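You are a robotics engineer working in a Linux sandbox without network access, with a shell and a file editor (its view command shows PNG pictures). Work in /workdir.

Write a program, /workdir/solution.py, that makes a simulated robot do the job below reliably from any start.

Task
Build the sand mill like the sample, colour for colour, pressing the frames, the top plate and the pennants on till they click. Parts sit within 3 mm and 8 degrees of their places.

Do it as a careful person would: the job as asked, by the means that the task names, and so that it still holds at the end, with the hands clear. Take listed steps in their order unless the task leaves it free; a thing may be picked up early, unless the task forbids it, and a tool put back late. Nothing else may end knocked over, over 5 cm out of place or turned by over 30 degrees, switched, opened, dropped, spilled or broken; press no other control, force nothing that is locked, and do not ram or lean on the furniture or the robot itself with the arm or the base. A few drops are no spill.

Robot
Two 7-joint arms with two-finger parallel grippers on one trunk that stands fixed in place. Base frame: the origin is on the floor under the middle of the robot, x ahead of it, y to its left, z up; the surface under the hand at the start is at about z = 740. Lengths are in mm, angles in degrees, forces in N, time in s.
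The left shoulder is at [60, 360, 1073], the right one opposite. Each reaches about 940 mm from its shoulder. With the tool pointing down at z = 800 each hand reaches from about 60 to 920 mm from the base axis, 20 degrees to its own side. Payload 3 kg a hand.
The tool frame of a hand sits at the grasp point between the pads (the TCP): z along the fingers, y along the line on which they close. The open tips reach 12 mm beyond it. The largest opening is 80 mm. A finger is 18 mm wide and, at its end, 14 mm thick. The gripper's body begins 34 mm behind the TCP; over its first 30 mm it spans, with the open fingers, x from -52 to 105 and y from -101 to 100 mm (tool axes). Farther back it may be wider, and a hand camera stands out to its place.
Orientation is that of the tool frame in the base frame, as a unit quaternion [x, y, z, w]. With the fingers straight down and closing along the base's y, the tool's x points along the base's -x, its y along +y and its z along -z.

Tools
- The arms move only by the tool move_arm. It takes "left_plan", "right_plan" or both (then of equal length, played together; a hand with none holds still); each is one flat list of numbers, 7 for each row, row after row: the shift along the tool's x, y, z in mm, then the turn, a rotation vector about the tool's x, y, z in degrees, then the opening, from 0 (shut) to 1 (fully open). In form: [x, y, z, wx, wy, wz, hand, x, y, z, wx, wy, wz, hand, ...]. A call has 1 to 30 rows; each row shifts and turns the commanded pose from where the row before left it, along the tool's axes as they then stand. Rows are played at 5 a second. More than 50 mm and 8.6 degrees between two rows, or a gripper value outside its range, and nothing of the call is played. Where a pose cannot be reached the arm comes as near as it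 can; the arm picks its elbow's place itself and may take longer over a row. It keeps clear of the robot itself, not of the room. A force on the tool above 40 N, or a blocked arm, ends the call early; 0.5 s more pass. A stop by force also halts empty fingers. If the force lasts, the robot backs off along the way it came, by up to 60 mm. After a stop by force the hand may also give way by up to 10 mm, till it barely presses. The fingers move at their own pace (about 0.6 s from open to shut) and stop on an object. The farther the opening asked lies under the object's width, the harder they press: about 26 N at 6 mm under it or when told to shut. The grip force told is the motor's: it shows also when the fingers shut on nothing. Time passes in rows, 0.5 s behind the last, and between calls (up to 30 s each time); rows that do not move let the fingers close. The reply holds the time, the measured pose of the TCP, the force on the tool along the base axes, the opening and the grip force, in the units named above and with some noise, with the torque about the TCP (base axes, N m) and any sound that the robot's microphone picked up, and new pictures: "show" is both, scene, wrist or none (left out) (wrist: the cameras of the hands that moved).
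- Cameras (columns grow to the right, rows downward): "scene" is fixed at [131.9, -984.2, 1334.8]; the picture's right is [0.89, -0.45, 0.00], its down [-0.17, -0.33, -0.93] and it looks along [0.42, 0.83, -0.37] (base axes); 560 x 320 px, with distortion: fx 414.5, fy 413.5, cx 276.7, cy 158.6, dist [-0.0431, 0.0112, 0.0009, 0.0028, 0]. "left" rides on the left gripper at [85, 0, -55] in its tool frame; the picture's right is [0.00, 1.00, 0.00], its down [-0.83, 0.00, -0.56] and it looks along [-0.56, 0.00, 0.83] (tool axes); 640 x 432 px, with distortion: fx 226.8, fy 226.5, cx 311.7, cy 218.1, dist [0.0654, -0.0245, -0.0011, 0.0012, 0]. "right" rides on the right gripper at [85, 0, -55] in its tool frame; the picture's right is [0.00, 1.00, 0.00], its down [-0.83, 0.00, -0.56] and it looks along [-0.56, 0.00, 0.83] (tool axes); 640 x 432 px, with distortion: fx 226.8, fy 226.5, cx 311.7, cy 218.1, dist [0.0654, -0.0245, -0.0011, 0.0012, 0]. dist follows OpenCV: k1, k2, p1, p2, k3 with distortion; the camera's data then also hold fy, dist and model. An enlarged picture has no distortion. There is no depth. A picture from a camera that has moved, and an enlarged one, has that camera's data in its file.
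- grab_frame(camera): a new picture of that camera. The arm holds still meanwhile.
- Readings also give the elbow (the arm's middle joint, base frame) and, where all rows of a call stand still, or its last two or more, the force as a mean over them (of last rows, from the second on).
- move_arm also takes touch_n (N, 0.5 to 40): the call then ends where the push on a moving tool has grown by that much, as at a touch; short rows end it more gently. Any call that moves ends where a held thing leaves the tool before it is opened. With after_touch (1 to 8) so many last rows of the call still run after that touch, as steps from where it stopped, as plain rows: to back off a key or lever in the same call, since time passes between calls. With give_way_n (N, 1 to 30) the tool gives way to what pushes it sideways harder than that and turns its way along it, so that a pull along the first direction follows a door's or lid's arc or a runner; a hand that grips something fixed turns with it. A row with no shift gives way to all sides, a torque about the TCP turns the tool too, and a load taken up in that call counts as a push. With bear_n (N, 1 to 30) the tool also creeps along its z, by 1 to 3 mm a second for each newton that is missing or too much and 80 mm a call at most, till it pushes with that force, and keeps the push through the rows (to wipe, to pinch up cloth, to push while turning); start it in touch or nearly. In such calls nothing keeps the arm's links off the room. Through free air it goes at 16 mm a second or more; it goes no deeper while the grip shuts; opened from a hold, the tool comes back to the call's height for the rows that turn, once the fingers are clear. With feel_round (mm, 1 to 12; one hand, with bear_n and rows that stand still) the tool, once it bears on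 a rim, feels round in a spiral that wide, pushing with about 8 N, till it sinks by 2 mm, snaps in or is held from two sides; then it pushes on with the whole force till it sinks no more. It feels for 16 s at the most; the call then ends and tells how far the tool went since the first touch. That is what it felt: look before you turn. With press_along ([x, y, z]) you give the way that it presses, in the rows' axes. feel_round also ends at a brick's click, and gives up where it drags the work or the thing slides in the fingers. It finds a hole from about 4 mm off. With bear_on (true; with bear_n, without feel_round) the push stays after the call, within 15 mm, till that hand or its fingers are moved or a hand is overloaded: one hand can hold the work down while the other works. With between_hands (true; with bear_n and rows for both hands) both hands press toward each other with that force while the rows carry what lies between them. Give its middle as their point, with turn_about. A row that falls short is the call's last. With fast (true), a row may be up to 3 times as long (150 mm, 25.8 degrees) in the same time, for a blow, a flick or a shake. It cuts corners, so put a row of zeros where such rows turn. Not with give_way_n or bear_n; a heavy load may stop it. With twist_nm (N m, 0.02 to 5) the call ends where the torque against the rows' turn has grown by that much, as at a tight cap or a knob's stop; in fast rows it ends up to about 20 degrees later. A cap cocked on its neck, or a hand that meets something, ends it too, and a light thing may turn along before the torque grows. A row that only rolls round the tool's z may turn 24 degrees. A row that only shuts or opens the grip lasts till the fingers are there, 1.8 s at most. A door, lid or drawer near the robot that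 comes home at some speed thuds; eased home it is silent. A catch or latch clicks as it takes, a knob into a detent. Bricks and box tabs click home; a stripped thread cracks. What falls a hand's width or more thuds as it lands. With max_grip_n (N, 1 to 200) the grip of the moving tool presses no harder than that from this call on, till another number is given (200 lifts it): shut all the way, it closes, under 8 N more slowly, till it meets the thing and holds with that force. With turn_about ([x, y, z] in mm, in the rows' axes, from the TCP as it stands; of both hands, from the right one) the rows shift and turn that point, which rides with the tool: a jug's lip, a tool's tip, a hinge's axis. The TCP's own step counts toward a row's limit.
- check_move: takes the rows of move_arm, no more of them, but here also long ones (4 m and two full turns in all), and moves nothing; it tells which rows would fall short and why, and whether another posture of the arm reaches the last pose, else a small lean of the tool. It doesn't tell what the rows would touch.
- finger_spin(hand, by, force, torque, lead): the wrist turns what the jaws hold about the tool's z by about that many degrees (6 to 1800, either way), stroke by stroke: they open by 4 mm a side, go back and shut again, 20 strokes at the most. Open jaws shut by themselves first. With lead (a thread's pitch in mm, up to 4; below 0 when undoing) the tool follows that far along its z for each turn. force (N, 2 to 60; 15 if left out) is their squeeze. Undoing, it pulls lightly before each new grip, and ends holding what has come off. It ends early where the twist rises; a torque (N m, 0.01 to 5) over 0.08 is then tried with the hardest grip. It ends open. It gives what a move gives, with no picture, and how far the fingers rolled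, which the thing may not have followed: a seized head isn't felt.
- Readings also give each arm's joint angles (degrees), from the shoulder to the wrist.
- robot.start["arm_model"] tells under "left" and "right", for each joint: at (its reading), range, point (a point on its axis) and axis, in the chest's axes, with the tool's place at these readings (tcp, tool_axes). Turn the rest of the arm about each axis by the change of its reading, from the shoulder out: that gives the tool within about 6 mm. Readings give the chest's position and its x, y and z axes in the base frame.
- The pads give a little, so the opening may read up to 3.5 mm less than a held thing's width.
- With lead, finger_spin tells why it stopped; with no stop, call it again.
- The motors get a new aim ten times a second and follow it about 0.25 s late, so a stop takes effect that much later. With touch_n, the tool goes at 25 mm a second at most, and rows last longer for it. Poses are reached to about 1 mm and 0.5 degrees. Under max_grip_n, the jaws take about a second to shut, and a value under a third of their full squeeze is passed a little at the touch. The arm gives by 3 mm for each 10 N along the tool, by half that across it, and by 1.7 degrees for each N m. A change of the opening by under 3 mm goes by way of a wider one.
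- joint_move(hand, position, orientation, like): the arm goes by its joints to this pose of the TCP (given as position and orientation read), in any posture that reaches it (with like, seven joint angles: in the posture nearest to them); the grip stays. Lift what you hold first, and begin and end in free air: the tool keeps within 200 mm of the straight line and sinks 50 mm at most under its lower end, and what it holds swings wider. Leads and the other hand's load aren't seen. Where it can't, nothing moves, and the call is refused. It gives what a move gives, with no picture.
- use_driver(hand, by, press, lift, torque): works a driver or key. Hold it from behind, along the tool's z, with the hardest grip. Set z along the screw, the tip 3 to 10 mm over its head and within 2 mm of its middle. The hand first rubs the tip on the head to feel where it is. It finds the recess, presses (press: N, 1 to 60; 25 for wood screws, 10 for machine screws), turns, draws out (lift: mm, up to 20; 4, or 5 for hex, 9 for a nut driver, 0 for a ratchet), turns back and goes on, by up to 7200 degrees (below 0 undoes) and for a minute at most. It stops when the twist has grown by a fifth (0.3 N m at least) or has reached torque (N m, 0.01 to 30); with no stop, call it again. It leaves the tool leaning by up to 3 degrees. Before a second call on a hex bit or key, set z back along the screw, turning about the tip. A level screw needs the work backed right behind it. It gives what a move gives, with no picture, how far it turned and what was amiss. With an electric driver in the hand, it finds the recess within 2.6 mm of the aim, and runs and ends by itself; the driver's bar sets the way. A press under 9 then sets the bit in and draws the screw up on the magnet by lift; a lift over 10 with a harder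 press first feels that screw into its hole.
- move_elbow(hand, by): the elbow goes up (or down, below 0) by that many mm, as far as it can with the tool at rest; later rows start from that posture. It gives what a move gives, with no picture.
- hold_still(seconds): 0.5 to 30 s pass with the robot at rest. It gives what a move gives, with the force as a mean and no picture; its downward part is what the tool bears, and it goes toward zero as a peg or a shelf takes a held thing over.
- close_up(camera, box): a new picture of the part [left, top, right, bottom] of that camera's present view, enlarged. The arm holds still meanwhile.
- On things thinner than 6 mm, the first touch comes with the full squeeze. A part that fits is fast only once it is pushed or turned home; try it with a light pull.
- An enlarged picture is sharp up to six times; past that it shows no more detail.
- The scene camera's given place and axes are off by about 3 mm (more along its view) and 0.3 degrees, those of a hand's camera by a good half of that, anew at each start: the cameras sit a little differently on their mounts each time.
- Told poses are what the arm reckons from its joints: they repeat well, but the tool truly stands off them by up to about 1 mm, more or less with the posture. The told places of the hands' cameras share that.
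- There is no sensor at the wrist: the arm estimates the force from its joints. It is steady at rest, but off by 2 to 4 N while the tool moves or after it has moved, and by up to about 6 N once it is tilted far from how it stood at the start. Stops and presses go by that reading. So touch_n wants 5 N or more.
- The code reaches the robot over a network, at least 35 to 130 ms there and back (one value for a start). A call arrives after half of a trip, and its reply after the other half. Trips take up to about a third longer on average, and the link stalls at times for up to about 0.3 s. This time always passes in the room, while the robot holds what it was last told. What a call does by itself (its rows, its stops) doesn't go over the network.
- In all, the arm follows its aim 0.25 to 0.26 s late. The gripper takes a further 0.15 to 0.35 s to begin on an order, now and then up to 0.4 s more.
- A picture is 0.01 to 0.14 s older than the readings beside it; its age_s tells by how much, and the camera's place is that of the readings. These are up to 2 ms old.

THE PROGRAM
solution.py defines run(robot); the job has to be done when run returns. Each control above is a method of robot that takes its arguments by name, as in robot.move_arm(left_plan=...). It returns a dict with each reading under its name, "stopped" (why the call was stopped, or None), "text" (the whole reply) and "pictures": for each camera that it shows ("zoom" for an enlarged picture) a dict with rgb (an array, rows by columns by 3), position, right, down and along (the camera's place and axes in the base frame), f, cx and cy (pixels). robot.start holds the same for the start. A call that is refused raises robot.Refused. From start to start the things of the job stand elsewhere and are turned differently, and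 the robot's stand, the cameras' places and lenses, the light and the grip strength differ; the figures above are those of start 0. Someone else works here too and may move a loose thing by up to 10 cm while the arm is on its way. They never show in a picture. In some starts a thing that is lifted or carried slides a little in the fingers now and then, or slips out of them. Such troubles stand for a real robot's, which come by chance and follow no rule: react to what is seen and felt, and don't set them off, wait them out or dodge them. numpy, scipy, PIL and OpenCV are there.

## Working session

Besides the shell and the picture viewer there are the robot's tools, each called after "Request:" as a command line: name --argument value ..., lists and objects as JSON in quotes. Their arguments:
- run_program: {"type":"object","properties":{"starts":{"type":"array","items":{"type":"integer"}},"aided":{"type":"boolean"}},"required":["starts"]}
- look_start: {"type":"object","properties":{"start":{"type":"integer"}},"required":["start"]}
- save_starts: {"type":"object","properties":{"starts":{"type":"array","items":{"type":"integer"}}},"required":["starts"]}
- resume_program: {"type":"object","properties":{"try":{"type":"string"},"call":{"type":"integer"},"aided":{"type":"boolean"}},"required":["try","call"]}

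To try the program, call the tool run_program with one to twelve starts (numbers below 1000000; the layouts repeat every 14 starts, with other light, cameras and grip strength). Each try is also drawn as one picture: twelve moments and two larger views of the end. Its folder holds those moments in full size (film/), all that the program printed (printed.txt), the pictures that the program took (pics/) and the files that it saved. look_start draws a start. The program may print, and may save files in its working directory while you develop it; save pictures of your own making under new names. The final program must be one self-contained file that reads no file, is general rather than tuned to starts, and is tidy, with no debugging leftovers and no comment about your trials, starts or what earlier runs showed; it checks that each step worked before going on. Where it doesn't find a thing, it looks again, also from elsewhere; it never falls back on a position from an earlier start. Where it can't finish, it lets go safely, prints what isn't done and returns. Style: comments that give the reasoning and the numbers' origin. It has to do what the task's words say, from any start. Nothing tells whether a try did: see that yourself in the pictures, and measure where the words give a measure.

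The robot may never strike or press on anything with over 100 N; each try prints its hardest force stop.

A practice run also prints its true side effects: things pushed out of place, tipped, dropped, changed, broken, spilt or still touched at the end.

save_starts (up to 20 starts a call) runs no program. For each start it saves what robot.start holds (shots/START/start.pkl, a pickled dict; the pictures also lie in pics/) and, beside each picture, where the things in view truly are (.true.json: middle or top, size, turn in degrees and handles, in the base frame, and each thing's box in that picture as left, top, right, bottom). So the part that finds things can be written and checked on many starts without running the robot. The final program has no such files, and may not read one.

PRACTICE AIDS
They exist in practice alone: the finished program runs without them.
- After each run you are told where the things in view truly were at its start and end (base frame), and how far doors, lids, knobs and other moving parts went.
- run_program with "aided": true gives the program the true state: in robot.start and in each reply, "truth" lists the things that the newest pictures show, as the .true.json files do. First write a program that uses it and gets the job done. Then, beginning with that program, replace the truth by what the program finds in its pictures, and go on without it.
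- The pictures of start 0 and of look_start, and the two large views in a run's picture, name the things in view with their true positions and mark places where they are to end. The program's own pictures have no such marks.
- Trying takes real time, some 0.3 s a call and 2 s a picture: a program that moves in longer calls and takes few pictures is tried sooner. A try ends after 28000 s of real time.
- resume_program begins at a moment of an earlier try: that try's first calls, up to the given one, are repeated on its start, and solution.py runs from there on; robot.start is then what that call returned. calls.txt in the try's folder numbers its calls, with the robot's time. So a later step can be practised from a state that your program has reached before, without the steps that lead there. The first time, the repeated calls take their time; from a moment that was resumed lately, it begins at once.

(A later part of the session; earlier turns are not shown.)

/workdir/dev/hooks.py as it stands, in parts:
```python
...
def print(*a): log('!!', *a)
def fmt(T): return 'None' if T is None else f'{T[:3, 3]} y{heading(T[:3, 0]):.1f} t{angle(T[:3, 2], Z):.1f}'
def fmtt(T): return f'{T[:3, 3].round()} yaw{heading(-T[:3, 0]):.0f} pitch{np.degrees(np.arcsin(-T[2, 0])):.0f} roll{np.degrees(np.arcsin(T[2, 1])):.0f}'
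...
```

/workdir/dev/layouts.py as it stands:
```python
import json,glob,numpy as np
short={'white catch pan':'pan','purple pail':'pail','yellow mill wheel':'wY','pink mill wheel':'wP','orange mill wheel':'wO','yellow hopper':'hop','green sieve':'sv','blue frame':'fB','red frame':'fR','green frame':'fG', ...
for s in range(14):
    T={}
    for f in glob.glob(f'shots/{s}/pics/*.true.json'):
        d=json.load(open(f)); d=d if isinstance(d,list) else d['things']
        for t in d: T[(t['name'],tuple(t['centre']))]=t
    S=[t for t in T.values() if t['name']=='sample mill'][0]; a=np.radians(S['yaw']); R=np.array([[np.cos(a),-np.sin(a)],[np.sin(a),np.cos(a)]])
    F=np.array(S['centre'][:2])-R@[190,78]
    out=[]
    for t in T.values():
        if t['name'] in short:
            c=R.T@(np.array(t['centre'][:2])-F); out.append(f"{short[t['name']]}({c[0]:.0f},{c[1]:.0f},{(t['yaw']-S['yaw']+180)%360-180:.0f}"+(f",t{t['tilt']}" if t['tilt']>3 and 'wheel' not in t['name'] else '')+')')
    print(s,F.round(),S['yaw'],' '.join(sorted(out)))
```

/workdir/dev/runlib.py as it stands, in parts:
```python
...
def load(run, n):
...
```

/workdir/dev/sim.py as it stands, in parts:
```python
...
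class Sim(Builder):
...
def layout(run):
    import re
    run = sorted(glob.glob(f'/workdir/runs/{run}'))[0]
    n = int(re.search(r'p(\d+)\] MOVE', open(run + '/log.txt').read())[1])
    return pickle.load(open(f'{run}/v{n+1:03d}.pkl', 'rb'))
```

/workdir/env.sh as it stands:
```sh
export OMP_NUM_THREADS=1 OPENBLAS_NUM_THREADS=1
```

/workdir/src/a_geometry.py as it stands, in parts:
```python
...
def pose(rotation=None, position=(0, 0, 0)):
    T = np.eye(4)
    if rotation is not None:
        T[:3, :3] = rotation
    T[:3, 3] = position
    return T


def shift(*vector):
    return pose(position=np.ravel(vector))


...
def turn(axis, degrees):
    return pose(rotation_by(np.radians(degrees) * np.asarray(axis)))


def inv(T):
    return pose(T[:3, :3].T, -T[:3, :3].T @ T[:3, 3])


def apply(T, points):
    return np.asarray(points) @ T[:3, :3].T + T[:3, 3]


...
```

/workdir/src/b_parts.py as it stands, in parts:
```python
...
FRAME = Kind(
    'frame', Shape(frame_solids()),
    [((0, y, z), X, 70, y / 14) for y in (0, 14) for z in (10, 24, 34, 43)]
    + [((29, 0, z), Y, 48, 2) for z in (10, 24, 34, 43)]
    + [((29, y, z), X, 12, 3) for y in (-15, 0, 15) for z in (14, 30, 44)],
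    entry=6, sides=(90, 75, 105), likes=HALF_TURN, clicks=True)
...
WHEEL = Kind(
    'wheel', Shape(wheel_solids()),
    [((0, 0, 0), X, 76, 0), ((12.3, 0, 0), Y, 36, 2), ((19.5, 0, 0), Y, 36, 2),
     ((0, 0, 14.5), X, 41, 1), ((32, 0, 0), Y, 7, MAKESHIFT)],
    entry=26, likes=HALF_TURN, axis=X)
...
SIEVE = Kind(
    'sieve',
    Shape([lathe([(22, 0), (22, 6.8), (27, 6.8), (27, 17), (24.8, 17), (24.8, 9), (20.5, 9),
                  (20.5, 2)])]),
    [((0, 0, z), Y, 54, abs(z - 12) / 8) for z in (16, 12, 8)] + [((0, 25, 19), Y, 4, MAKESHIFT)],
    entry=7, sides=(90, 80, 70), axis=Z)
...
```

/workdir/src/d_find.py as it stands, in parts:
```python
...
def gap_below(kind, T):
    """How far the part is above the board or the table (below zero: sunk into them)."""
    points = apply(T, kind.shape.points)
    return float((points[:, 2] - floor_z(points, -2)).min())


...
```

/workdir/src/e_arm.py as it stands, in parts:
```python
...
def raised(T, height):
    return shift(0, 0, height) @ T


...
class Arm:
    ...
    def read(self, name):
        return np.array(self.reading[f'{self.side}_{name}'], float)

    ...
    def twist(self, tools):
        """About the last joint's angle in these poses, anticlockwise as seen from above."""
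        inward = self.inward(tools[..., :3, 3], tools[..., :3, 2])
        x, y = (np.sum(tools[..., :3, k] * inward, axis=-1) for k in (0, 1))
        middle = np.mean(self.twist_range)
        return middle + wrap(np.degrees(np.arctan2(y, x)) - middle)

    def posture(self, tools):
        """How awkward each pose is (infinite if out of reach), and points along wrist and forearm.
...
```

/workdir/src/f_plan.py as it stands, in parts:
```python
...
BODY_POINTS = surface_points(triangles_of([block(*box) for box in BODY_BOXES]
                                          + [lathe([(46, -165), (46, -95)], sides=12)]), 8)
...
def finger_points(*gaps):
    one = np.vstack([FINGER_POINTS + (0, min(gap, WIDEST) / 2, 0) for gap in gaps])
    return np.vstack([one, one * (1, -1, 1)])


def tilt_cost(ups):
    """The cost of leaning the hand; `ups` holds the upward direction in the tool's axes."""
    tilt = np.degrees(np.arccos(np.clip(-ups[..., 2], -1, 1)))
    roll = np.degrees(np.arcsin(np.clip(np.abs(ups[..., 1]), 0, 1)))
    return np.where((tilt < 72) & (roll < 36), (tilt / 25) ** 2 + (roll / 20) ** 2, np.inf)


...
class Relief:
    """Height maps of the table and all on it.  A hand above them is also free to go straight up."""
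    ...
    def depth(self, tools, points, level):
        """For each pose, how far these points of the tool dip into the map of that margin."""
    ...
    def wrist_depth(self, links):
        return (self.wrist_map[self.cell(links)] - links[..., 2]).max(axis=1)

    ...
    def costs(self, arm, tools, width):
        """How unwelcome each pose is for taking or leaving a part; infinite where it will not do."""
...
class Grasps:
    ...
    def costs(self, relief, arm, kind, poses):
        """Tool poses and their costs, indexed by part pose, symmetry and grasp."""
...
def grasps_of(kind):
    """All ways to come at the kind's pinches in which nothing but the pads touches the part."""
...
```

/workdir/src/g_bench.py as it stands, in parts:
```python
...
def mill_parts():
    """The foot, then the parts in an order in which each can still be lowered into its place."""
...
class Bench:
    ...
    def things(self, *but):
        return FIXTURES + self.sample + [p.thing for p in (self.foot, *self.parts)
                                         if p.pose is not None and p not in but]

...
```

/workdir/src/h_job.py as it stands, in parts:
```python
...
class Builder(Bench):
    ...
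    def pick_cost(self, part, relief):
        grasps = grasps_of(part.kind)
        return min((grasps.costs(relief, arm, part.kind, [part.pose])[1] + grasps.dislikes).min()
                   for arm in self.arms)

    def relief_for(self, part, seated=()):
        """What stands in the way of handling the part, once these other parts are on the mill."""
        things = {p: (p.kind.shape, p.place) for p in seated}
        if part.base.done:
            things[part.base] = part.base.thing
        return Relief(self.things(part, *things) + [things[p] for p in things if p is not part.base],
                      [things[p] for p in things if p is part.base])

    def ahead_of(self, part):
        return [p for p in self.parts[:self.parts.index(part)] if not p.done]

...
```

```bash
cd /workdir && . ./env.sh && cat > /tmp/t.py <<'E'
exec(open('/workdir/dev/sim.py').read())
def why(b, part, relief):
    g = grasps_of(part.kind)
    for arm in b.arms:
        tools, cost = g.costs(relief, arm, part.kind, [part.pose]); T = tools.reshape(-1,4,4); W = np.broadcast_to(g.widths, cost.shape).ravel()
        ok = np.isfinite(tilt_cost(T[:,2])); T, W = T[ok], W[ok]; st, links = arm.posture(T)
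        f = dict(reach=np.isfinite(st), wrist=relief.wrist_depth(links)<0, body=relief.depth(T, BODY_POINTS, 1)<0, fing=np.array([relief.depth(t[None], finger_points(w+1,w+7),0)[0]<0 for t,w in zip(T,W)]))
        print(arm.side, len(T), {k:int(v.sum()) for k,v in f.items()}, 'all but', {k:int(np.all([v for j,v in f.items() if j!=k],0).sum()) for k in f}, 'min', (cost+g.dislikes).min())
        for k in f:
            i = np.flatnonzero(np.all([v for j,v in f.items() if j!=k],0))
            if len(i): j=i[np.argmin(tilt_cost(T[i,2]))]; print('    w/o',k, fmtt(T[j]), W[j], 'twist %.0f'%arm.twist(T[j]), links[j][:2].round().tolist())
for run, i in (('012_start2',-1),('012_start1',4),('012_start3',-2)):
    b = Sim(layout(run)); p = b.parts[i]; print(run, p, fmt(p.pose)); why(b, p, b.relief_for(p))
    print('  at turn', b.pick_cost(p, b.relief_for(p, b.ahead_of(p))))
E
python3 /tmp/t.py; python3 dev/layouts.py
```

```text
012_start2 red pennant [ 62.65 110.63   0.  ] y71.3 t0.0
left 772 {'reach': 73, 'wrist': 204, 'body': 0, 'fing': 440} all but {'reach': 0, 'wrist': 0, 'body': 18, 'fing': 0} min inf
    w/o body [ 61. 106.  32.] yaw-109 pitch-40 roll0 4 twist -162 [[19.0, -20.0, 191.0], [-27.0, -72.0, 137.0]]
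right 772 {'reach': 318, 'wrist': 156, 'body': 0, 'fing': 440} all but {'reach': 0, 'wrist': 0, 'body': 74, 'fing': 0} min inf
    w/o body [ 62. 108.  34.] yaw-94 pitch-20 roll0 4 twist 153 [[58.0, 38.0, 228.0], [93.0, -39.0, 201.0]]
  at turn inf
012_start1 red frame [ 32.94 101.19  -0.63] y13.2 t0.0
left 736 {'reach': 0, 'wrist': 276, 'body': 24, 'fing': 700} all but {'reach': 17, 'wrist': 0, 'body': 0, 'fing': 0} min inf
    w/o reach [  1. 109.  33.] yaw103 pitch0 roll-0 12 twist 45 [[1.0, 109.0, 240.0], [-45.0, 34.0, 240.0]]
right 736 {'reach': 302, 'wrist': 147, 'body': 24, 'fing': 700} all but {'reach': 5, 'wrist': 13, 'body': 120, 'fing': 5} min 6.304078319371419
    w/o reach [ 8. 79. 33.] yaw103 pitch10 roll-0 12 twist -5 [[16.0, 44.0, 237.0], [44.0, -38.0, 221.0]]
    w/o wrist [ 5. 95. 33.] yaw103 pitch0 roll-0 12 twist -5 [[5.0, 94.0, 240.0], [31.0, 11.0, 240.0]]
    w/o body [36. 87. 27.] yaw-77 pitch-10 roll0 70 twist 177 [[44.0, 52.0, 231.0], [68.0, -31.0, 215.0]]
    w/o fing [ 8. 79. 33.] yaw103 pitch10 roll-0 12 twist -5 [[16.0, 44.0, 237.0], [44.0, -38.0, 221.0]]
  at turn inf
012_start3 red pennant [91.09 76.47  0.06] y154.2 t0.0
left 772 {'reach': 110, 'wrist': 116, 'body': 0, 'fing': 0} all but {'reach': 0, 'wrist': 0, 'body': 0, 'fing': 0} min inf
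right 772 {'reach': 364, 'wrist': 82, 'body': 0, 'fing': 0} all but {'reach': 0, 'wrist': 0, 'body': 0, 'fing': 0} min inf
  at turn inf
0 [765.  29.] -90.0 fB(-119,100,-170) fG(-223,146,-177,t22) fR(2,120,122) hop(231,-25,0) pail(111,-142,-51,t29) pan(22,-133,-116,t19) pen(164,-147,177) pen(256,-115,40) pl(-86,-85,0) sv(153,-54,-69) wO(-129,2,0) wP(-240,-87,-127) wY(-229,2,0)
1 [ 715. -121.] -90.0 fB(-138,128,26) fG(-255,119,-39) fR(32,99,-167) hop(233,-61,2) pail(50,-67,179) pan(26,-135,-9,t20) pen(143,-126,-61) pen(243,-144,-113) pl(-137,-94,121) sv(136,-33,0) wO(-129,2,0) wP(-248,-114,-157) wY(-229,2,0)
2 [715. -21.] -90.0 fB(-129,129,-60) fG(-242,75,60) fR(-21,97,0) hop(231,-25,0) pail(121,-149,111) pan(22,-117,128) pen(234,-95,0) pen(62,119,74) pl(-86,-85,0) sv(136,-33,0) wO(-129,2,0) wP(-206,-81,0) wY(-229,2,0)
3 [715. -21.] -90.0 fB(-136,119,-55) fG(-247,122,15) fR(-11,146,172,t20) hop(231,-25,0) pail(-87,-144,71) pan(112,-130,-32,t20) pen(228,-108,99) pen(85,81,152) pl(-86,-85,0) sv(105,-14,90) wO(-129,2,0) wP(-264,-98,45) wY(-229,2,0)
4 [662. -76.] -45.0 fB(-131,95,176,t90) fG(-253,91,-27) fR(32,126,-172) hop(230,-25,0) pail(-84,-143,-9) pan(20,-108,0) pen(114,-90,6) pen(239,-116,-180) pl(-87,-85,0) sv(139,-22,-175) wO(-130,2,0) wP(-251,-157,-11) wY(-229,2,0)
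5 [715. -71.] -90.0 fB(-143,139,-102,t18) fG(-223,74,-178) fR(28,79,-3) hop(231,-25,0) pail(67,159,44) pan(24,-85,88) pen(21,-140,29) pen(260,-110,-129) pl(-86,-85,0) sv(136,-33,0) wO(-129,2,0) wP(-262,-76,-2) wY(-229,2,0)
6 [715.  29.] -90.0 fB(-129,124,-10) fG(-250,144,-90,t17) fR(-15,143,24,t17) hop(231,-25,0) pail(137,-121,36) pan(24,-85,88) pen(-92,-136,-162) pen(67,68,-144) pl(-86,-85,0) sv(143,-26,-80) wO(-131,42,150) wP(-232,-93,95) wY(-229,2,0)
7 [662. -76.] -45.0 fB(-113,63,-72) fG(-252,117,-131) fR(13,97,-81) hop(230,-25,0) pail(-84,161,88) pan(240,-136,101,t20) pen(54,-136,-176) pen(76,97,-47) pl(-125,-66,-92) sv(135,-32,0) wO(-203,4,-93) wP(-207,-80,0) wY(-266,-5,78)
8 [715.  79.] -90.0 fB(72,114,85) fG(-239,102,-179) fR(-136,79,161) hop(257,-5,8) pail(68,-156,-10,t86) pan(29,-129,91,t32) pen(-67,-149,62) pen(222,-128,54) pl(-86,-85,0) sv(-24,90,92) wO(-118,-23,10) wP(-239,-73,52) wY(-229,2,0)
9 [ 715. -121.] -90.0 fB(-124,128,-163) fG(-229,90,3) fR(22,150,2,t22) hop(173,-73,95) pail(101,-120,137) pan(24,-85,88) pen(256,-120,-118) pen(77,67,73) pl(-86,-85,0) sv(146,-11,126) wO(-129,2,0) wP(-269,-90,101) wY(-229,2,0)
10 [715.  29.] -90.0 fB(-93,102,31) fG(-270,139,105,t13) fR(25,108,88) hop(231,-25,0) pail(115,-143,112) pan(24,-85,88) pen(59,-153,14) pen(82,68,-127) pl(-86,-85,0) sv(142,-26,-60) wO(-129,2,0) wP(-206,-81,0) wY(-265,-25,172)
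11 [715. -21.] -90.0 fB(-126,90,-3) fG(-216,153,-170,t5) fR(-34,139,-112,t16) hop(231,-25,0) pail(171,-140,77) pan(67,-110,65) pen(171,-95,0) pen(241,-114,147) pl(-104,-114,-32) sv(136,-33,0) wO(-129,2,0) wP(-230,-106,-50) wY(-229,58,16)
12 [715.  79.] -90.0 fB(-77,87,162) fG(-254,94,169) fR(21,146,-163,t17) hop(231,-25,0) pail(148,-114,87) pan(17,-116,103) pen(307,-98,-130,t71) pen(95,-17,-103) pl(-122,-86,84) sv(158,-45,87) wO(-129,2,0) wP(-240,-104,-24) wY(-229,2,0)
13 [765. -21.] -90.0 fB(-115,129,29) fG(-202,142,93,t18) fR(50,111,-26) hop(231,-25,0) pail(117,-111,126) pan(14,-92,34) pen(209,-151,-132) pen(277,-111,-82) pl(-86,-85,0) sv(118,-4,-3) wO(-136,22,-164) wP(-206,-81,0) wY(-229,2,0)
```

```bash
cd /workdir && . ./env.sh && cat >> dev/sim.py <<'E'
def truth_layout(s):
    import json
    T = {}
    for f in glob.glob(f'/workdir/shots/{s}/pics/*.true.json'):
        d = json.load(open(f)); d = d if isinstance(d, list) else d['things']
        for t in d: T[(t['name'], tuple(t['centre']))] = t
    S = [t for t in T.values() if t['name'] == 'sample mill'][0]
    W = shift(*S['centre'][:2], 752) @ turn(Z, S['yaw']) @ shift(-190, -78, 0); poses = [pose()]; ts = list(T.values())
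    for p in mill_parts()[1:]:
        t = [t for t in ts if t['name'].startswith(p.colours[-1]) and t['name'].endswith(p.kind.name)][0]; ts.remove(t)
        c = apply(inv(W), t['centre']); R = turn(Z, t['yaw'] - S['yaw'])
        if p.kind is not WHEEL and t['tilt'] > 3:
            R = turn(X, -t['tilt'] * np.sign(c[1])) @ R if t['tilt'] < 45 else R @ turn(X, t['tilt'])
        P = shift(c) @ R @ shift(-p.kind.shape.centre); poses.append(raised(P, -gap_below(p.kind, P)))
    return dict(poses=poses, done=[True] + [False] * 13, work=W)
E
cat > /tmp/t.py <<'E'
exec(open('/workdir/dev/sim.py').read())
for s in range(14):
    b = Sim(truth_layout(s))
    for p in b.parts:
        if p.pose[1,3] > 40 and -100 < p.pose[0,3] < 130:
            stages = [q for q in b.parts[:b.parts.index(p)] if q.kind in (FRAME, SIEVE)]
            r = []
            for q in [None] + stages:
                seated = b.parts[:b.parts.index(q)+1] if q else []
                bare = Relief(b.things(*b.parts) + [(o.kind.shape, o.place) for o in seated])
                r.append('%.0f/%.0f' % (b.pick_cost(p, bare), b.pick_cost(p, b.relief_for(p, seated))))
            print(s, p, p.pose[:2,3].round(), ' '.join(r))
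E
python3 /tmp/t.py
```

```text
0 red frame [  2. 120.] 6/7 inf/inf
1 red frame [32. 99.] 3/3 inf/8
2 red frame [-21.  97.] 2/2 5/2
2 red pennant [ 60. 112.] 7/inf 10/inf inf/inf inf/inf inf/inf
3 red frame [-11. 136.] 6/9 10/10
3 red pennant [91. 78.] inf/inf inf/inf inf/inf inf/inf inf/inf
4 red frame [ 32. 126.] 3/3 3/3
5 purple pail [ 67. 159.] inf/inf
5 red frame [28. 79.] 3/3 4/4
6 red frame [-15. 135.] 7/7 7/7
6 red pennant [73. 72.] 4/4 15/15 inf/inf inf/inf inf/inf
7 purple pail [-84. 161.] inf/inf
7 red frame [13. 97.] 3/3 3/3
7 red pennant [ 71. 102.] 6/inf inf/inf inf/inf inf/inf inf/inf
8 blue frame [ 72. 114.] inf/inf
8 green sieve [-24.  90.] 0/0 6/6 17/17 inf/inf
9 red frame [ 22. 139.] 4/4 inf/inf
9 red pennant [75. 60.] 3/3 7/8 inf/inf inf/inf inf/inf
10 blue frame [-93. 102.] 1/1
10 red frame [ 25. 108.] inf/inf inf/inf
10 red pennant [86. 73.] 8/11 inf/inf inf/inf inf/inf inf/inf
11 red frame [-34. 131.] 3/3 6/3
12 blue frame [-77.  87.] 0/0
12 red frame [ 21. 138.] 11/11 inf/inf
13 red frame [ 50. 111.] 6/6 inf/inf
```

```bash
cd /workdir && ls && ls src dev runs && wc -l src/*.py && cat build.sh env.sh
```

```text
build.sh
dev
env.sh
pics
runs
shots
solution.py
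src
start0
dev:
base.py
e1.py
e2.py
e3.py
e4.py
e5.py
ed.py
ehead.py
fing.py
fing2.py
hooks.py
layouts.py
lg.sh
lib.py
measure.py
mont.py
ortho.py
refit.py
refit2.py
refit3.py
runlib.py
show.py
sim.py
t.py
tfind.py
tplan.py
tzoom.py

runs:
002_start1
003_start2
004_start0
004_start1
004_start10
004_start11
004_start12
004_start3
004_start4
004_start5
004_start6
004_start7
004_start8
004_start9
005_start2
006_start14
006_start15
006_start17
006_start18
006_start19
006_start21
006_start22
006_start24
006_start25
006_start26
007_start2
008_start2
009_start11
010_start2
011_start2
012_start1
012_start2
012_start3

src:
a_geometry.py
b_parts.py
c_vision.py
d_find.py
e_arm.py
f_plan.py
g_bench.py
h_job.py
  231 src/a_geometry.py
  140 src/b_parts.py
  223 src/c_vision.py
  169 src/d_find.py
  229 src/e_arm.py
  212 src/f_plan.py
  264 src/g_bench.py
  396 src/h_job.py
 1864 total
#!/bin/bash
# build.sh [final]
cd /workdir; cat src/*.py > solution.py; [ "$1" = final ] || cat dev/hooks.py >> solution.py
python3 -c "import ast;ast.parse(open('solution.py').read())" && wc -l solution.py
export OMP_NUM_THREADS=1 OPENBLAS_NUM_THREADS=1
```

```bash
cd /workdir && cat src/a_geometry.py src/b_parts.py
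```

```text
"""Builds the toy sand mill like its sample.

Every part is found by fitting a small solid model to the hand cameras' pictures.  A grasp is then
chosen that suits both the place where the part lies and its seat on the mill; where there is none,
the part is first set down on a free spot in a better pose.  Before a part is seated, it and the mill
are measured again with the same camera, so that slips in the fingers and camera errors cancel.

Lengths are in mm, angles in degrees, forces in N.  Poses are 4 x 4 matrices.
"""
import collections
import contextlib
import functools
import itertools
import re

import cv2
import numpy as np
from scipy.ndimage import maximum_filter1d
from scipy.spatial import ConvexHull, Delaunay
from scipy.spatial.transform import Rotation

# ----------------------------------------------------------------------------------------------
# Poses
# ----------------------------------------------------------------------------------------------

X, Y, Z = np.eye(3)


def pose(rotation=None, position=(0, 0, 0)):
    T = np.eye(4)
    if rotation is not None:
        T[:3, :3] = rotation
    T[:3, 3] = position
    return T


def shift(*vector):
    return pose(position=np.ravel(vector))


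def rotation_by(vector):
    """Rotation matrix of a rotation vector in radians."""
    return cv2.Rodrigues(np.asarray(vector, float))[0]


def turn(axis, degrees):
    return pose(rotation_by(np.radians(degrees) * np.asarray(axis)))


def inv(T):
    return pose(T[:3, :3].T, -T[:3, :3].T @ T[:3, 3])


def apply(T, points):
    return np.asarray(points) @ T[:3, :3].T + T[:3, 3]


def norm(v):
    v = np.asarray(v)
    return np.sqrt(np.einsum('...i,...i', v, v))


def unit(v):
    v = np.asarray(v, float)
    return v / np.maximum(norm(v), 1e-9)[..., None]


def angle(a, b):
    return float(np.degrees(np.arccos(np.clip(unit(a) @ unit(b), -1, 1))))


def turn_between(A, B):
    """Rotation vector, in degrees and in the axes of A, that leads from A to B."""
    return Rotation.from_matrix(A[:3, :3].T @ B[:3, :3]).as_rotvec(degrees=True)


def swing(a, b):
    """The least rotation that takes direction a to direction b."""
    axis = np.cross(a, b)
    if norm(axis) < 1e-6:
        axis = np.cross(a, X if abs(a[0]) < 0.9 else Y)
    return turn(unit(axis), angle(a, b))


def about(point, T):
    return shift(point) @ T @ shift(-np.asarray(point))


def blend(A, B, share):
    step = rotation_by(np.radians(turn_between(A, B)) * share)
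    return pose(A[:3, :3] @ step, A[:3, 3] + share * (B[:3, 3] - A[:3, 3]))


def heading(v):
    return float(np.degrees(np.arctan2(v[1], v[0])))


def wrap(degrees):
    return (degrees + 180) % 360 - 180


# ----------------------------------------------------------------------------------------------
# Solid models.  A solid is a stack of closed rings of points, capped at both ends.
# ----------------------------------------------------------------------------------------------

def prism(outline, low, high, axis=2):
    """An anticlockwise outline, in the two axes that follow `axis`, drawn out along that axis."""
    rings = np.array([[(a, b, h) for a, b in outline] for h in (low, high)], float)
    return np.roll(rings, axis + 1, axis=2)


def block(x, y, z):
    (x0, x1), (y0, y1) = sorted(x), sorted(y)
    return prism([(x0, y0), (x1, y0), (x1, y1), (x0, y1)], *sorted(z))


def lathe(profile, at=(0, 0), axis=2, sides=32):
    """A turned body; the (radius, height) profile runs up the outside, then down the inside."""
    a = np.arange(sides) * 2 * np.pi / sides
    rings = np.array([np.c_[at[0] + r * np.cos(a), at[1] + r * np.sin(a), np.full(sides, h)]
                      for r, h in profile])
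    return np.roll(rings, axis + 1, axis=2)


def tray(half_x, half_y, profile):
    """Like lathe, but with the four quarters of each ring pulled apart to a rounded rectangle."""
    a = np.radians([q * 90 + k * 22.5 for q in range(4) for k in range(5)])
    corner = np.repeat([(1, 1), (-1, 1), (-1, -1), (1, -1)], 5, axis=0) * (half_x, half_y)
    return np.array([np.c_[corner + r * np.c_[np.cos(a), np.sin(a)], np.full(20, h)]
                     for r, h in profile])


def ring_normal(ring):
    return unit(np.cross(ring, np.roll(ring, -1, axis=0)).sum(axis=0))


def cap_triangles(ring):
    flat = (ring @ swing(Z, ring_normal(ring))[:3, :2]).astype(np.float32)
    return [ring[t] for t in Delaunay(flat).simplices
            if cv2.pointPolygonTest(flat, tuple(map(float, flat[t].mean(axis=0))), False) > 0]


def triangles_of(solids):
    triangles = []
    for rings in solids:
        after = np.roll(rings, -1, axis=1)
        for corners in ((rings[:-1], after[:-1], after[1:]), (rings[:-1], after[1:], rings[1:])):
            triangles.extend(np.stack(corners, axis=2).reshape(-1, 3, 3))
        triangles += cap_triangles(rings[0]) + cap_triangles(rings[-1])
    return np.array(triangles)


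def surface_points(triangles, spacing):
    points = []
    for a, b, c in triangles:
        n = int(np.ceil(1.5 * max(norm(b - a), norm(c - a), norm(c - b)) / spacing))
        i, j = np.triu_indices(n + 1)
        points.append(a + np.outer(i, b - a) / n + np.outer(j - i, c - a) / n)
    points = np.vstack([triangles.reshape(-1, 3)] + points)
    return points[np.unique(np.round(points / spacing), axis=0, return_index=True)[1]]


def hidden(points, eye, triangles, slack=0.6):
    """Which points lie, seen from eye, more than `slack` behind one of the triangles."""
    a, b, c = (triangles[:, k] - eye for k in range(3))
    sides = np.array([np.cross(b, c), np.cross(c, a), np.cross(a, b)])
    volume = np.einsum('ij,ij->i', a, sides[0])
    keep = np.abs(volume) > 1e-3
    rays = (points - eye).astype(np.float32)
    u, v, w = (rays @ (side[keep] / volume[keep, None]).T.astype(np.float32) for side in sides)
    behind = u + v + w > (1 + slack / norm(rays))[:, None]
    return (behind & (np.minimum(np.minimum(u, v), w) > -1e-5)).any(axis=1)


class Shape:
    """Solids with what is needed to see them (edge samples) and to avoid them (surface points)."""

    def __init__(self, solids, circles=(), spacing=2.0):
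        """`circles` are the rims of holes: (x, y, z, radius, +1 on a top face or -1 underneath)."""
        self.triangles = triangles_of(solids)
        self.points = surface_points(self.triangles, 1.25 * spacing)
        corners = self.triangles.reshape(-1, 3)
        self.hull = corners[ConvexHull(corners).vertices]
        self.centre = (corners.min(axis=0) + corners.max(axis=0)) / 2
        self.radius = norm(corners - self.centre).max()
        edges = []                                   # start, end, normals of the two faces
        for rings in solids:
            after = np.roll(rings, -1, axis=1)
            faces = unit(np.cross(after[1:] - rings[:-1], rings[1:] - after[:-1]))
            ends = [np.broadcast_to(s * ring_normal(rings[k]), faces[:1].shape)
                    for s, k in ((-1, 0), (1, -1))]
            bands = np.concatenate([ends[0], faces, ends[1]])
            edges.append(np.stack([rings, after, bands[:-1], bands[1:]], axis=2))
            edges.append(np.stack([rings[:-1], rings[1:], faces, np.roll(faces, 1, axis=1)], axis=2))
        for x, y, z, radius, side in circles:
            ring = lathe([(radius, z)], (x, y), sides=16 if radius < 5 else 32)[0]
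            face = np.broadcast_to(side * Z, ring.shape)
            inward = unit((x, y, z) - ring)
            edges.append(np.stack([ring, np.roll(ring, -1, axis=0), face, inward], axis=1))
        edges = np.vstack([e.reshape(-1, 4, 3) for e in edges])
        length = norm(edges[:, 1] - edges[:, 0])
        count = np.maximum(1, np.round(length / spacing)).astype(int)
        share = np.concatenate([(np.arange(n) + 0.5) / n for n in count])
        start, end, self.face_a, self.face_b = np.repeat(edges, count, axis=0).transpose(1, 0, 2)
        self.corner = start + share[:, None] * (end - start)
        self.tangent = unit(end - start)
        self.length = np.repeat(length / count, count)
        self.sharp = np.einsum('ij,ij->i', self.face_a, self.face_b) < np.cos(np.radians(50))
        # Moulded edges are rounded by about 0.5 mm, so they show a little inside the sharp corner.
        self.edge = self.corner - 0.15 * unit(self.face_a + self.face_b) * self.sharp[:, None]
        self.sketches = {}

    def edges_seen(self, eye):
        """Edge samples in sight from eye (in the shape's axes), and which of them are contours."""
        towards = eye - self.edge
        front_a = np.einsum('ij,ij->i', towards, self.face_a) > 0
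        front_b = np.einsum('ij,ij->i', towards, self.face_b) > 0
        contour = front_a != front_b
        index = np.flatnonzero(contour | (self.sharp & front_a))
        index = index[~hidden(self.corner[index], eye, self.triangles)]
        return index, contour[index]

    def sketch(self, eye):
        """Some 80 weighted edge samples as seen from about this eye; kept, to make searches quick."""
        key = tuple(np.round(7 * unit(eye - self.centre)))
        if key not in self.sketches:
            index, contour = self.edges_seen(self.centre + 280 * unit(key))
            total = np.cumsum(self.length[index] * np.where(contour, 1, 0.5))
            picks = np.searchsorted(total, (np.arange(80) + 0.5) / 80 * total[-1])
            self.sketches[key] = index[picks], total[-1] / 80
        return self.sketches[key]


# ----------------------------------------------------------------------------------------------
# The toy.  Its sizes were taken from close pictures of the parts.  A part's origin is the middle
# of its underside (a wheel's: its middle), with x along the foot and z up as it sits on the mill.
# ----------------------------------------------------------------------------------------------

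SIDES = (-1, 1)
TOWER_X, RING_X = -20, 44                            # on the foot
FOOT_TOP, FRAME_HEIGHT = 24, 52
PEGS = [(29 * a, 15 * b) for a in SIDES for b in SIDES]


def peg(x, y, z, height=6):
    return lathe([(3, z), (3, z + height - 2), (1.9, z + height)], (x, y), sides=10)


def foot_solids():
    solids = [tray(64.2, 34.1, [(1.8, 0), (1.8, 3.8), (1.2, 4.4)]),
              lathe([(17.7, 4.4), (17.7, 10.4), (14.6, 10.4), (14.6, 4.4)], (RING_X, 0))]
    for a in SIDES:
        solids += [block((TOWER_X + 23 * a, TOWER_X + 35 * a), (-24, 24), (4.4, FOOT_TOP)),
                   block((TOWER_X - 20, TOWER_X + 20), (26.5 * a, 29.4 * a), (4.4, 7.5))]
    return solids + [peg(TOWER_X + x, y, FOOT_TOP) for x, y in PEGS]


def frame_solids():
    half = [(24, 0), (24, FRAME_HEIGHT), (8, FRAME_HEIGHT), (4.2, 45.5), (4.2, 25.4)]
    wall = half + [(-y, z) for y, z in half[::-1]]
    return ([prism(wall, x, x + 12, axis=0) for x in (-35, 23)]
            + [block((-23, 23), (20 * a, 24 * a), (0, 6)) for a in SIDES]
            + [peg(x, y, FRAME_HEIGHT) for x, y in PEGS])


def wheel_solids():
    paddle = block((-18.4, 18.4), (-0.95, 0.95), (-17.4, 17.4))
    return ([lathe([(3.4, -37.9), (3.4, 37.9)], axis=0, sides=12)]
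            + [lathe([(18, x), (18, x + 2.2)], axis=0) for x in (-20.6, 18.4)]
            + [apply(turn(X, 60 * k), paddle) for k in range(3)])


class Kind:
    """What is the same for all parts of one make."""

    def __init__(self, name, shape, pinches, entry, sides=(), likes=(), axis=None, clicks=False):
        self.name, self.shape, self.clicks = name, shape, clicks
        self.pinches = pinches       # (middle of the pads, closing direction, width, dislike)
        self.entry = entry           # how far above its seat it first meets the mill
        self.sides = sides           # its tilt when on its side, then tilts from which it tips to that
        self.axis = axis             # it may be turned at will about this axis
        self.likes = [pose()] + list(likes)          # other turns that leave it the same
        self.paint = np.zeros(len(shape.points))     # which of a part's colours each point has


def all_round(step):
    return [turn(Z, a)[:3, 1] for a in range(0, 180, step)]


HALF_TURN = [turn(Z, 180)]
MAKESHIFT = 10                       # dislike of a hold that only serves to get a part out of a corner
FOOT = Kind('foot', Shape(foot_solids()), [], 0)
FRAME = Kind(
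    'frame', Shape(frame_solids()),
    [((0, y, z), X, 70, y / 14) for y in (0, 14) for z in (10, 24, 34, 43)]
    + [((29, 0, z), Y, 48, 2) for z in (10, 24, 34, 43)]
    + [((29, y, z), X, 12, 3) for y in (-15, 0, 15) for z in (14, 30, 44)],
    entry=6, sides=(90, 75, 105), likes=HALF_TURN, clicks=True)
# Pads that meet only the paddles' tips squeeze a wheel out, so they take the axle or a disc.
WHEEL = Kind(
    'wheel', Shape(wheel_solids()),
    [((0, 0, 0), X, 76, 0), ((12.3, 0, 0), Y, 36, 2), ((19.5, 0, 0), Y, 36, 2),
     ((0, 0, 14.5), X, 41, 1), ((32, 0, 0), Y, 7, MAKESHIFT)],
    entry=26, likes=HALF_TURN, axis=X)
PLATE = Kind(
    'top plate',
    Shape([block((-54, 54), (-24, 24), (0, 10))] + [peg(44 * a, 0, 10, 8) for a in SIDES],
          [(x, y, z, r, side) for z, side in ((0, -1), (10, 1))
           for x, y, r in [(0, 0, 9.1)] + [(x, y, 3.3) for x, y in PEGS]]),
    [((x, 0, z), Y, 48, x / 15) for x in (0, 10, 25, 44) for z in (9.5, 3)]
    + [((44, 0, 19.5), way, 6, MAKESHIFT) for way in all_round(30)],
    entry=6, sides=(90,), likes=HALF_TURN, clicks=True)
PAN = Kind(
    'pan',
    Shape([tray(18, 21, [(2.5, 0), (4, 1.5), (4, 15.4), (3.4, 16), (2.6, 16), (2, 15.4), (2, 3.2)])]),
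    [((0, 0, z), way, width, 0) for way, width in ((Y, 50), (X, 44)) for z in (15, 11, 5)]
    + [((0, 24, 14), Y, 2, MAKESHIFT), ((21, 0, 14), X, 2, MAKESHIFT)],
    entry=20, sides=(90, 80, 100), likes=HALF_TURN)
PAIL = Kind(
    'pail', Shape([lathe([(13.3, 0), (13.8, 1), (14, 10), (16, 28), (14.2, 28), (12.6, 2)])]),
    [((0, 0, 22.5), Y, 32, 0), ((0, 0, 7), Y, 29, 1)], entry=6, sides=(86, 100, 110), axis=Z)
HOPPER = Kind(
    'hopper',
    Shape([lathe([(8, 0), (8, 9), (13, 9), (13, 12.4), (27, 30), (27, 40), (24.8, 40), (24.8, 31),
                  (6, 12), (6, 0.5)])]),
    [((0, 0, 34), Y, 54, 0), ((0, 0, 30), Y, 54, 1), ((0, 0, -1), Y, 16, 4),
     ((0, 25, 41), Y, 4, MAKESHIFT)],
    entry=9, sides=(58, 70, 80, 90, 100), axis=Z)
SIEVE = Kind(
    'sieve',
    Shape([lathe([(22, 0), (22, 6.8), (27, 6.8), (27, 17), (24.8, 17), (24.8, 9), (20.5, 9),
                  (20.5, 2)])]),
    [((0, 0, z), Y, 54, abs(z - 12) / 8) for z in (16, 12, 8)] + [((0, 25, 19), Y, 4, MAKESHIFT)],
    entry=7, sides=(90, 80, 70), axis=Z)
PENNANT = Kind(
    'pennant',
    Shape([lathe([(8, 0), (8, 15)], sides=20), lathe([(2, 15), (2, 60.3)], sides=12),
           prism([(43.1, 1.8), (58.9, 1.8), (50.9, 21.7)], -1, 1, axis=1)]),
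    [((0, 0, 27), way, 4, 0) for way in all_round(15)] + [((0, 0, 9), way, 16, 0) for way in all_round(30)]
    + [((13, 0, 51), Y, 2, MAKESHIFT)],
    entry=8, sides=(96,), clicks=True)
PENNANT.paint[(PENNANT.shape.points[:, 0] > 2.1) & (PENNANT.shape.points[:, 2] > 40)] = 1   # the flag

PLATE_Z = FOOT_TOP + 3 * FRAME_HEIGHT

# The work frame has its origin under the middle of the foot, x towards the pail's ring and y
# towards the wall.  The work board and its fixtures are laid out round the foot like this.
BOARD = np.array([(-280, -125), (280, 130)])
TABLE = np.array([(-301, -168), (480, 181)])
NEXT_BOARD_X = 300
TABLE_Z, WALL_Y = -12, 186
BOARD_GREY = np.array([1.04, 1.0, 0.91])             # its red, green and blue under a plain camera
SAMPLE_AT = (194, 78, 0)
TABLE_TOP = Shape([block(*TABLE.T, (TABLE_Z - 1, TABLE_Z))], spacing=50)
BOARDS = Shape([block(x, BOARD[:, 1], (TABLE_Z, 0)) for x in (BOARD[:, 0], (NEXT_BOARD_X, TABLE[1, 0]))],
               spacing=50)
CORNER_BLOCKS = Shape([block((x0 * a, 74 * a), (y0 * b, 44 * b), (0, 11))
                       for a in SIDES for b in SIDES for x0, y0 in ((52, 37.5), (67.5, 22))])
RAILS = Shape([block((-22, 22), (11 * a, 15 * a), (0, 3.5)) for a in SIDES])
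FIXTURES = ([(CORNER_BLOCKS, shift(at)) for at in ((0, 0, 0), SAMPLE_AT)]
            + [(RAILS, shift(x, y, 0)) for x, y in ((-129, 2), (-229, 2), (-206, -81))]
            + [(Shape([block((123, 193), (12, 30), (0, 0.2))]), pose())]        # the sample's label
            + [(Shape([peg(0, 0, 0, 8)]), shift(x, -95, 0)) for x in (164, 227)]
            + [(Shape([lathe([(15, 0), (15, 10), (9, 10), (9, 0.1)], sides=16)]), shift(231, -25, 0))])


def floor_z(points, margin=0.0):
    """Height of the board or the table under each point; the boards count `margin` larger."""
    x, y = points[..., 0], points[..., 1]
    along = ((x > BOARD[0, 0] - margin) & (x < BOARD[1, 0] + margin)) | (x > NEXT_BOARD_X - margin)
    return np.where(along & (y > BOARD[0, 1] - margin) & (y < BOARD[1, 1] + margin), 0.0, TABLE_Z)
```

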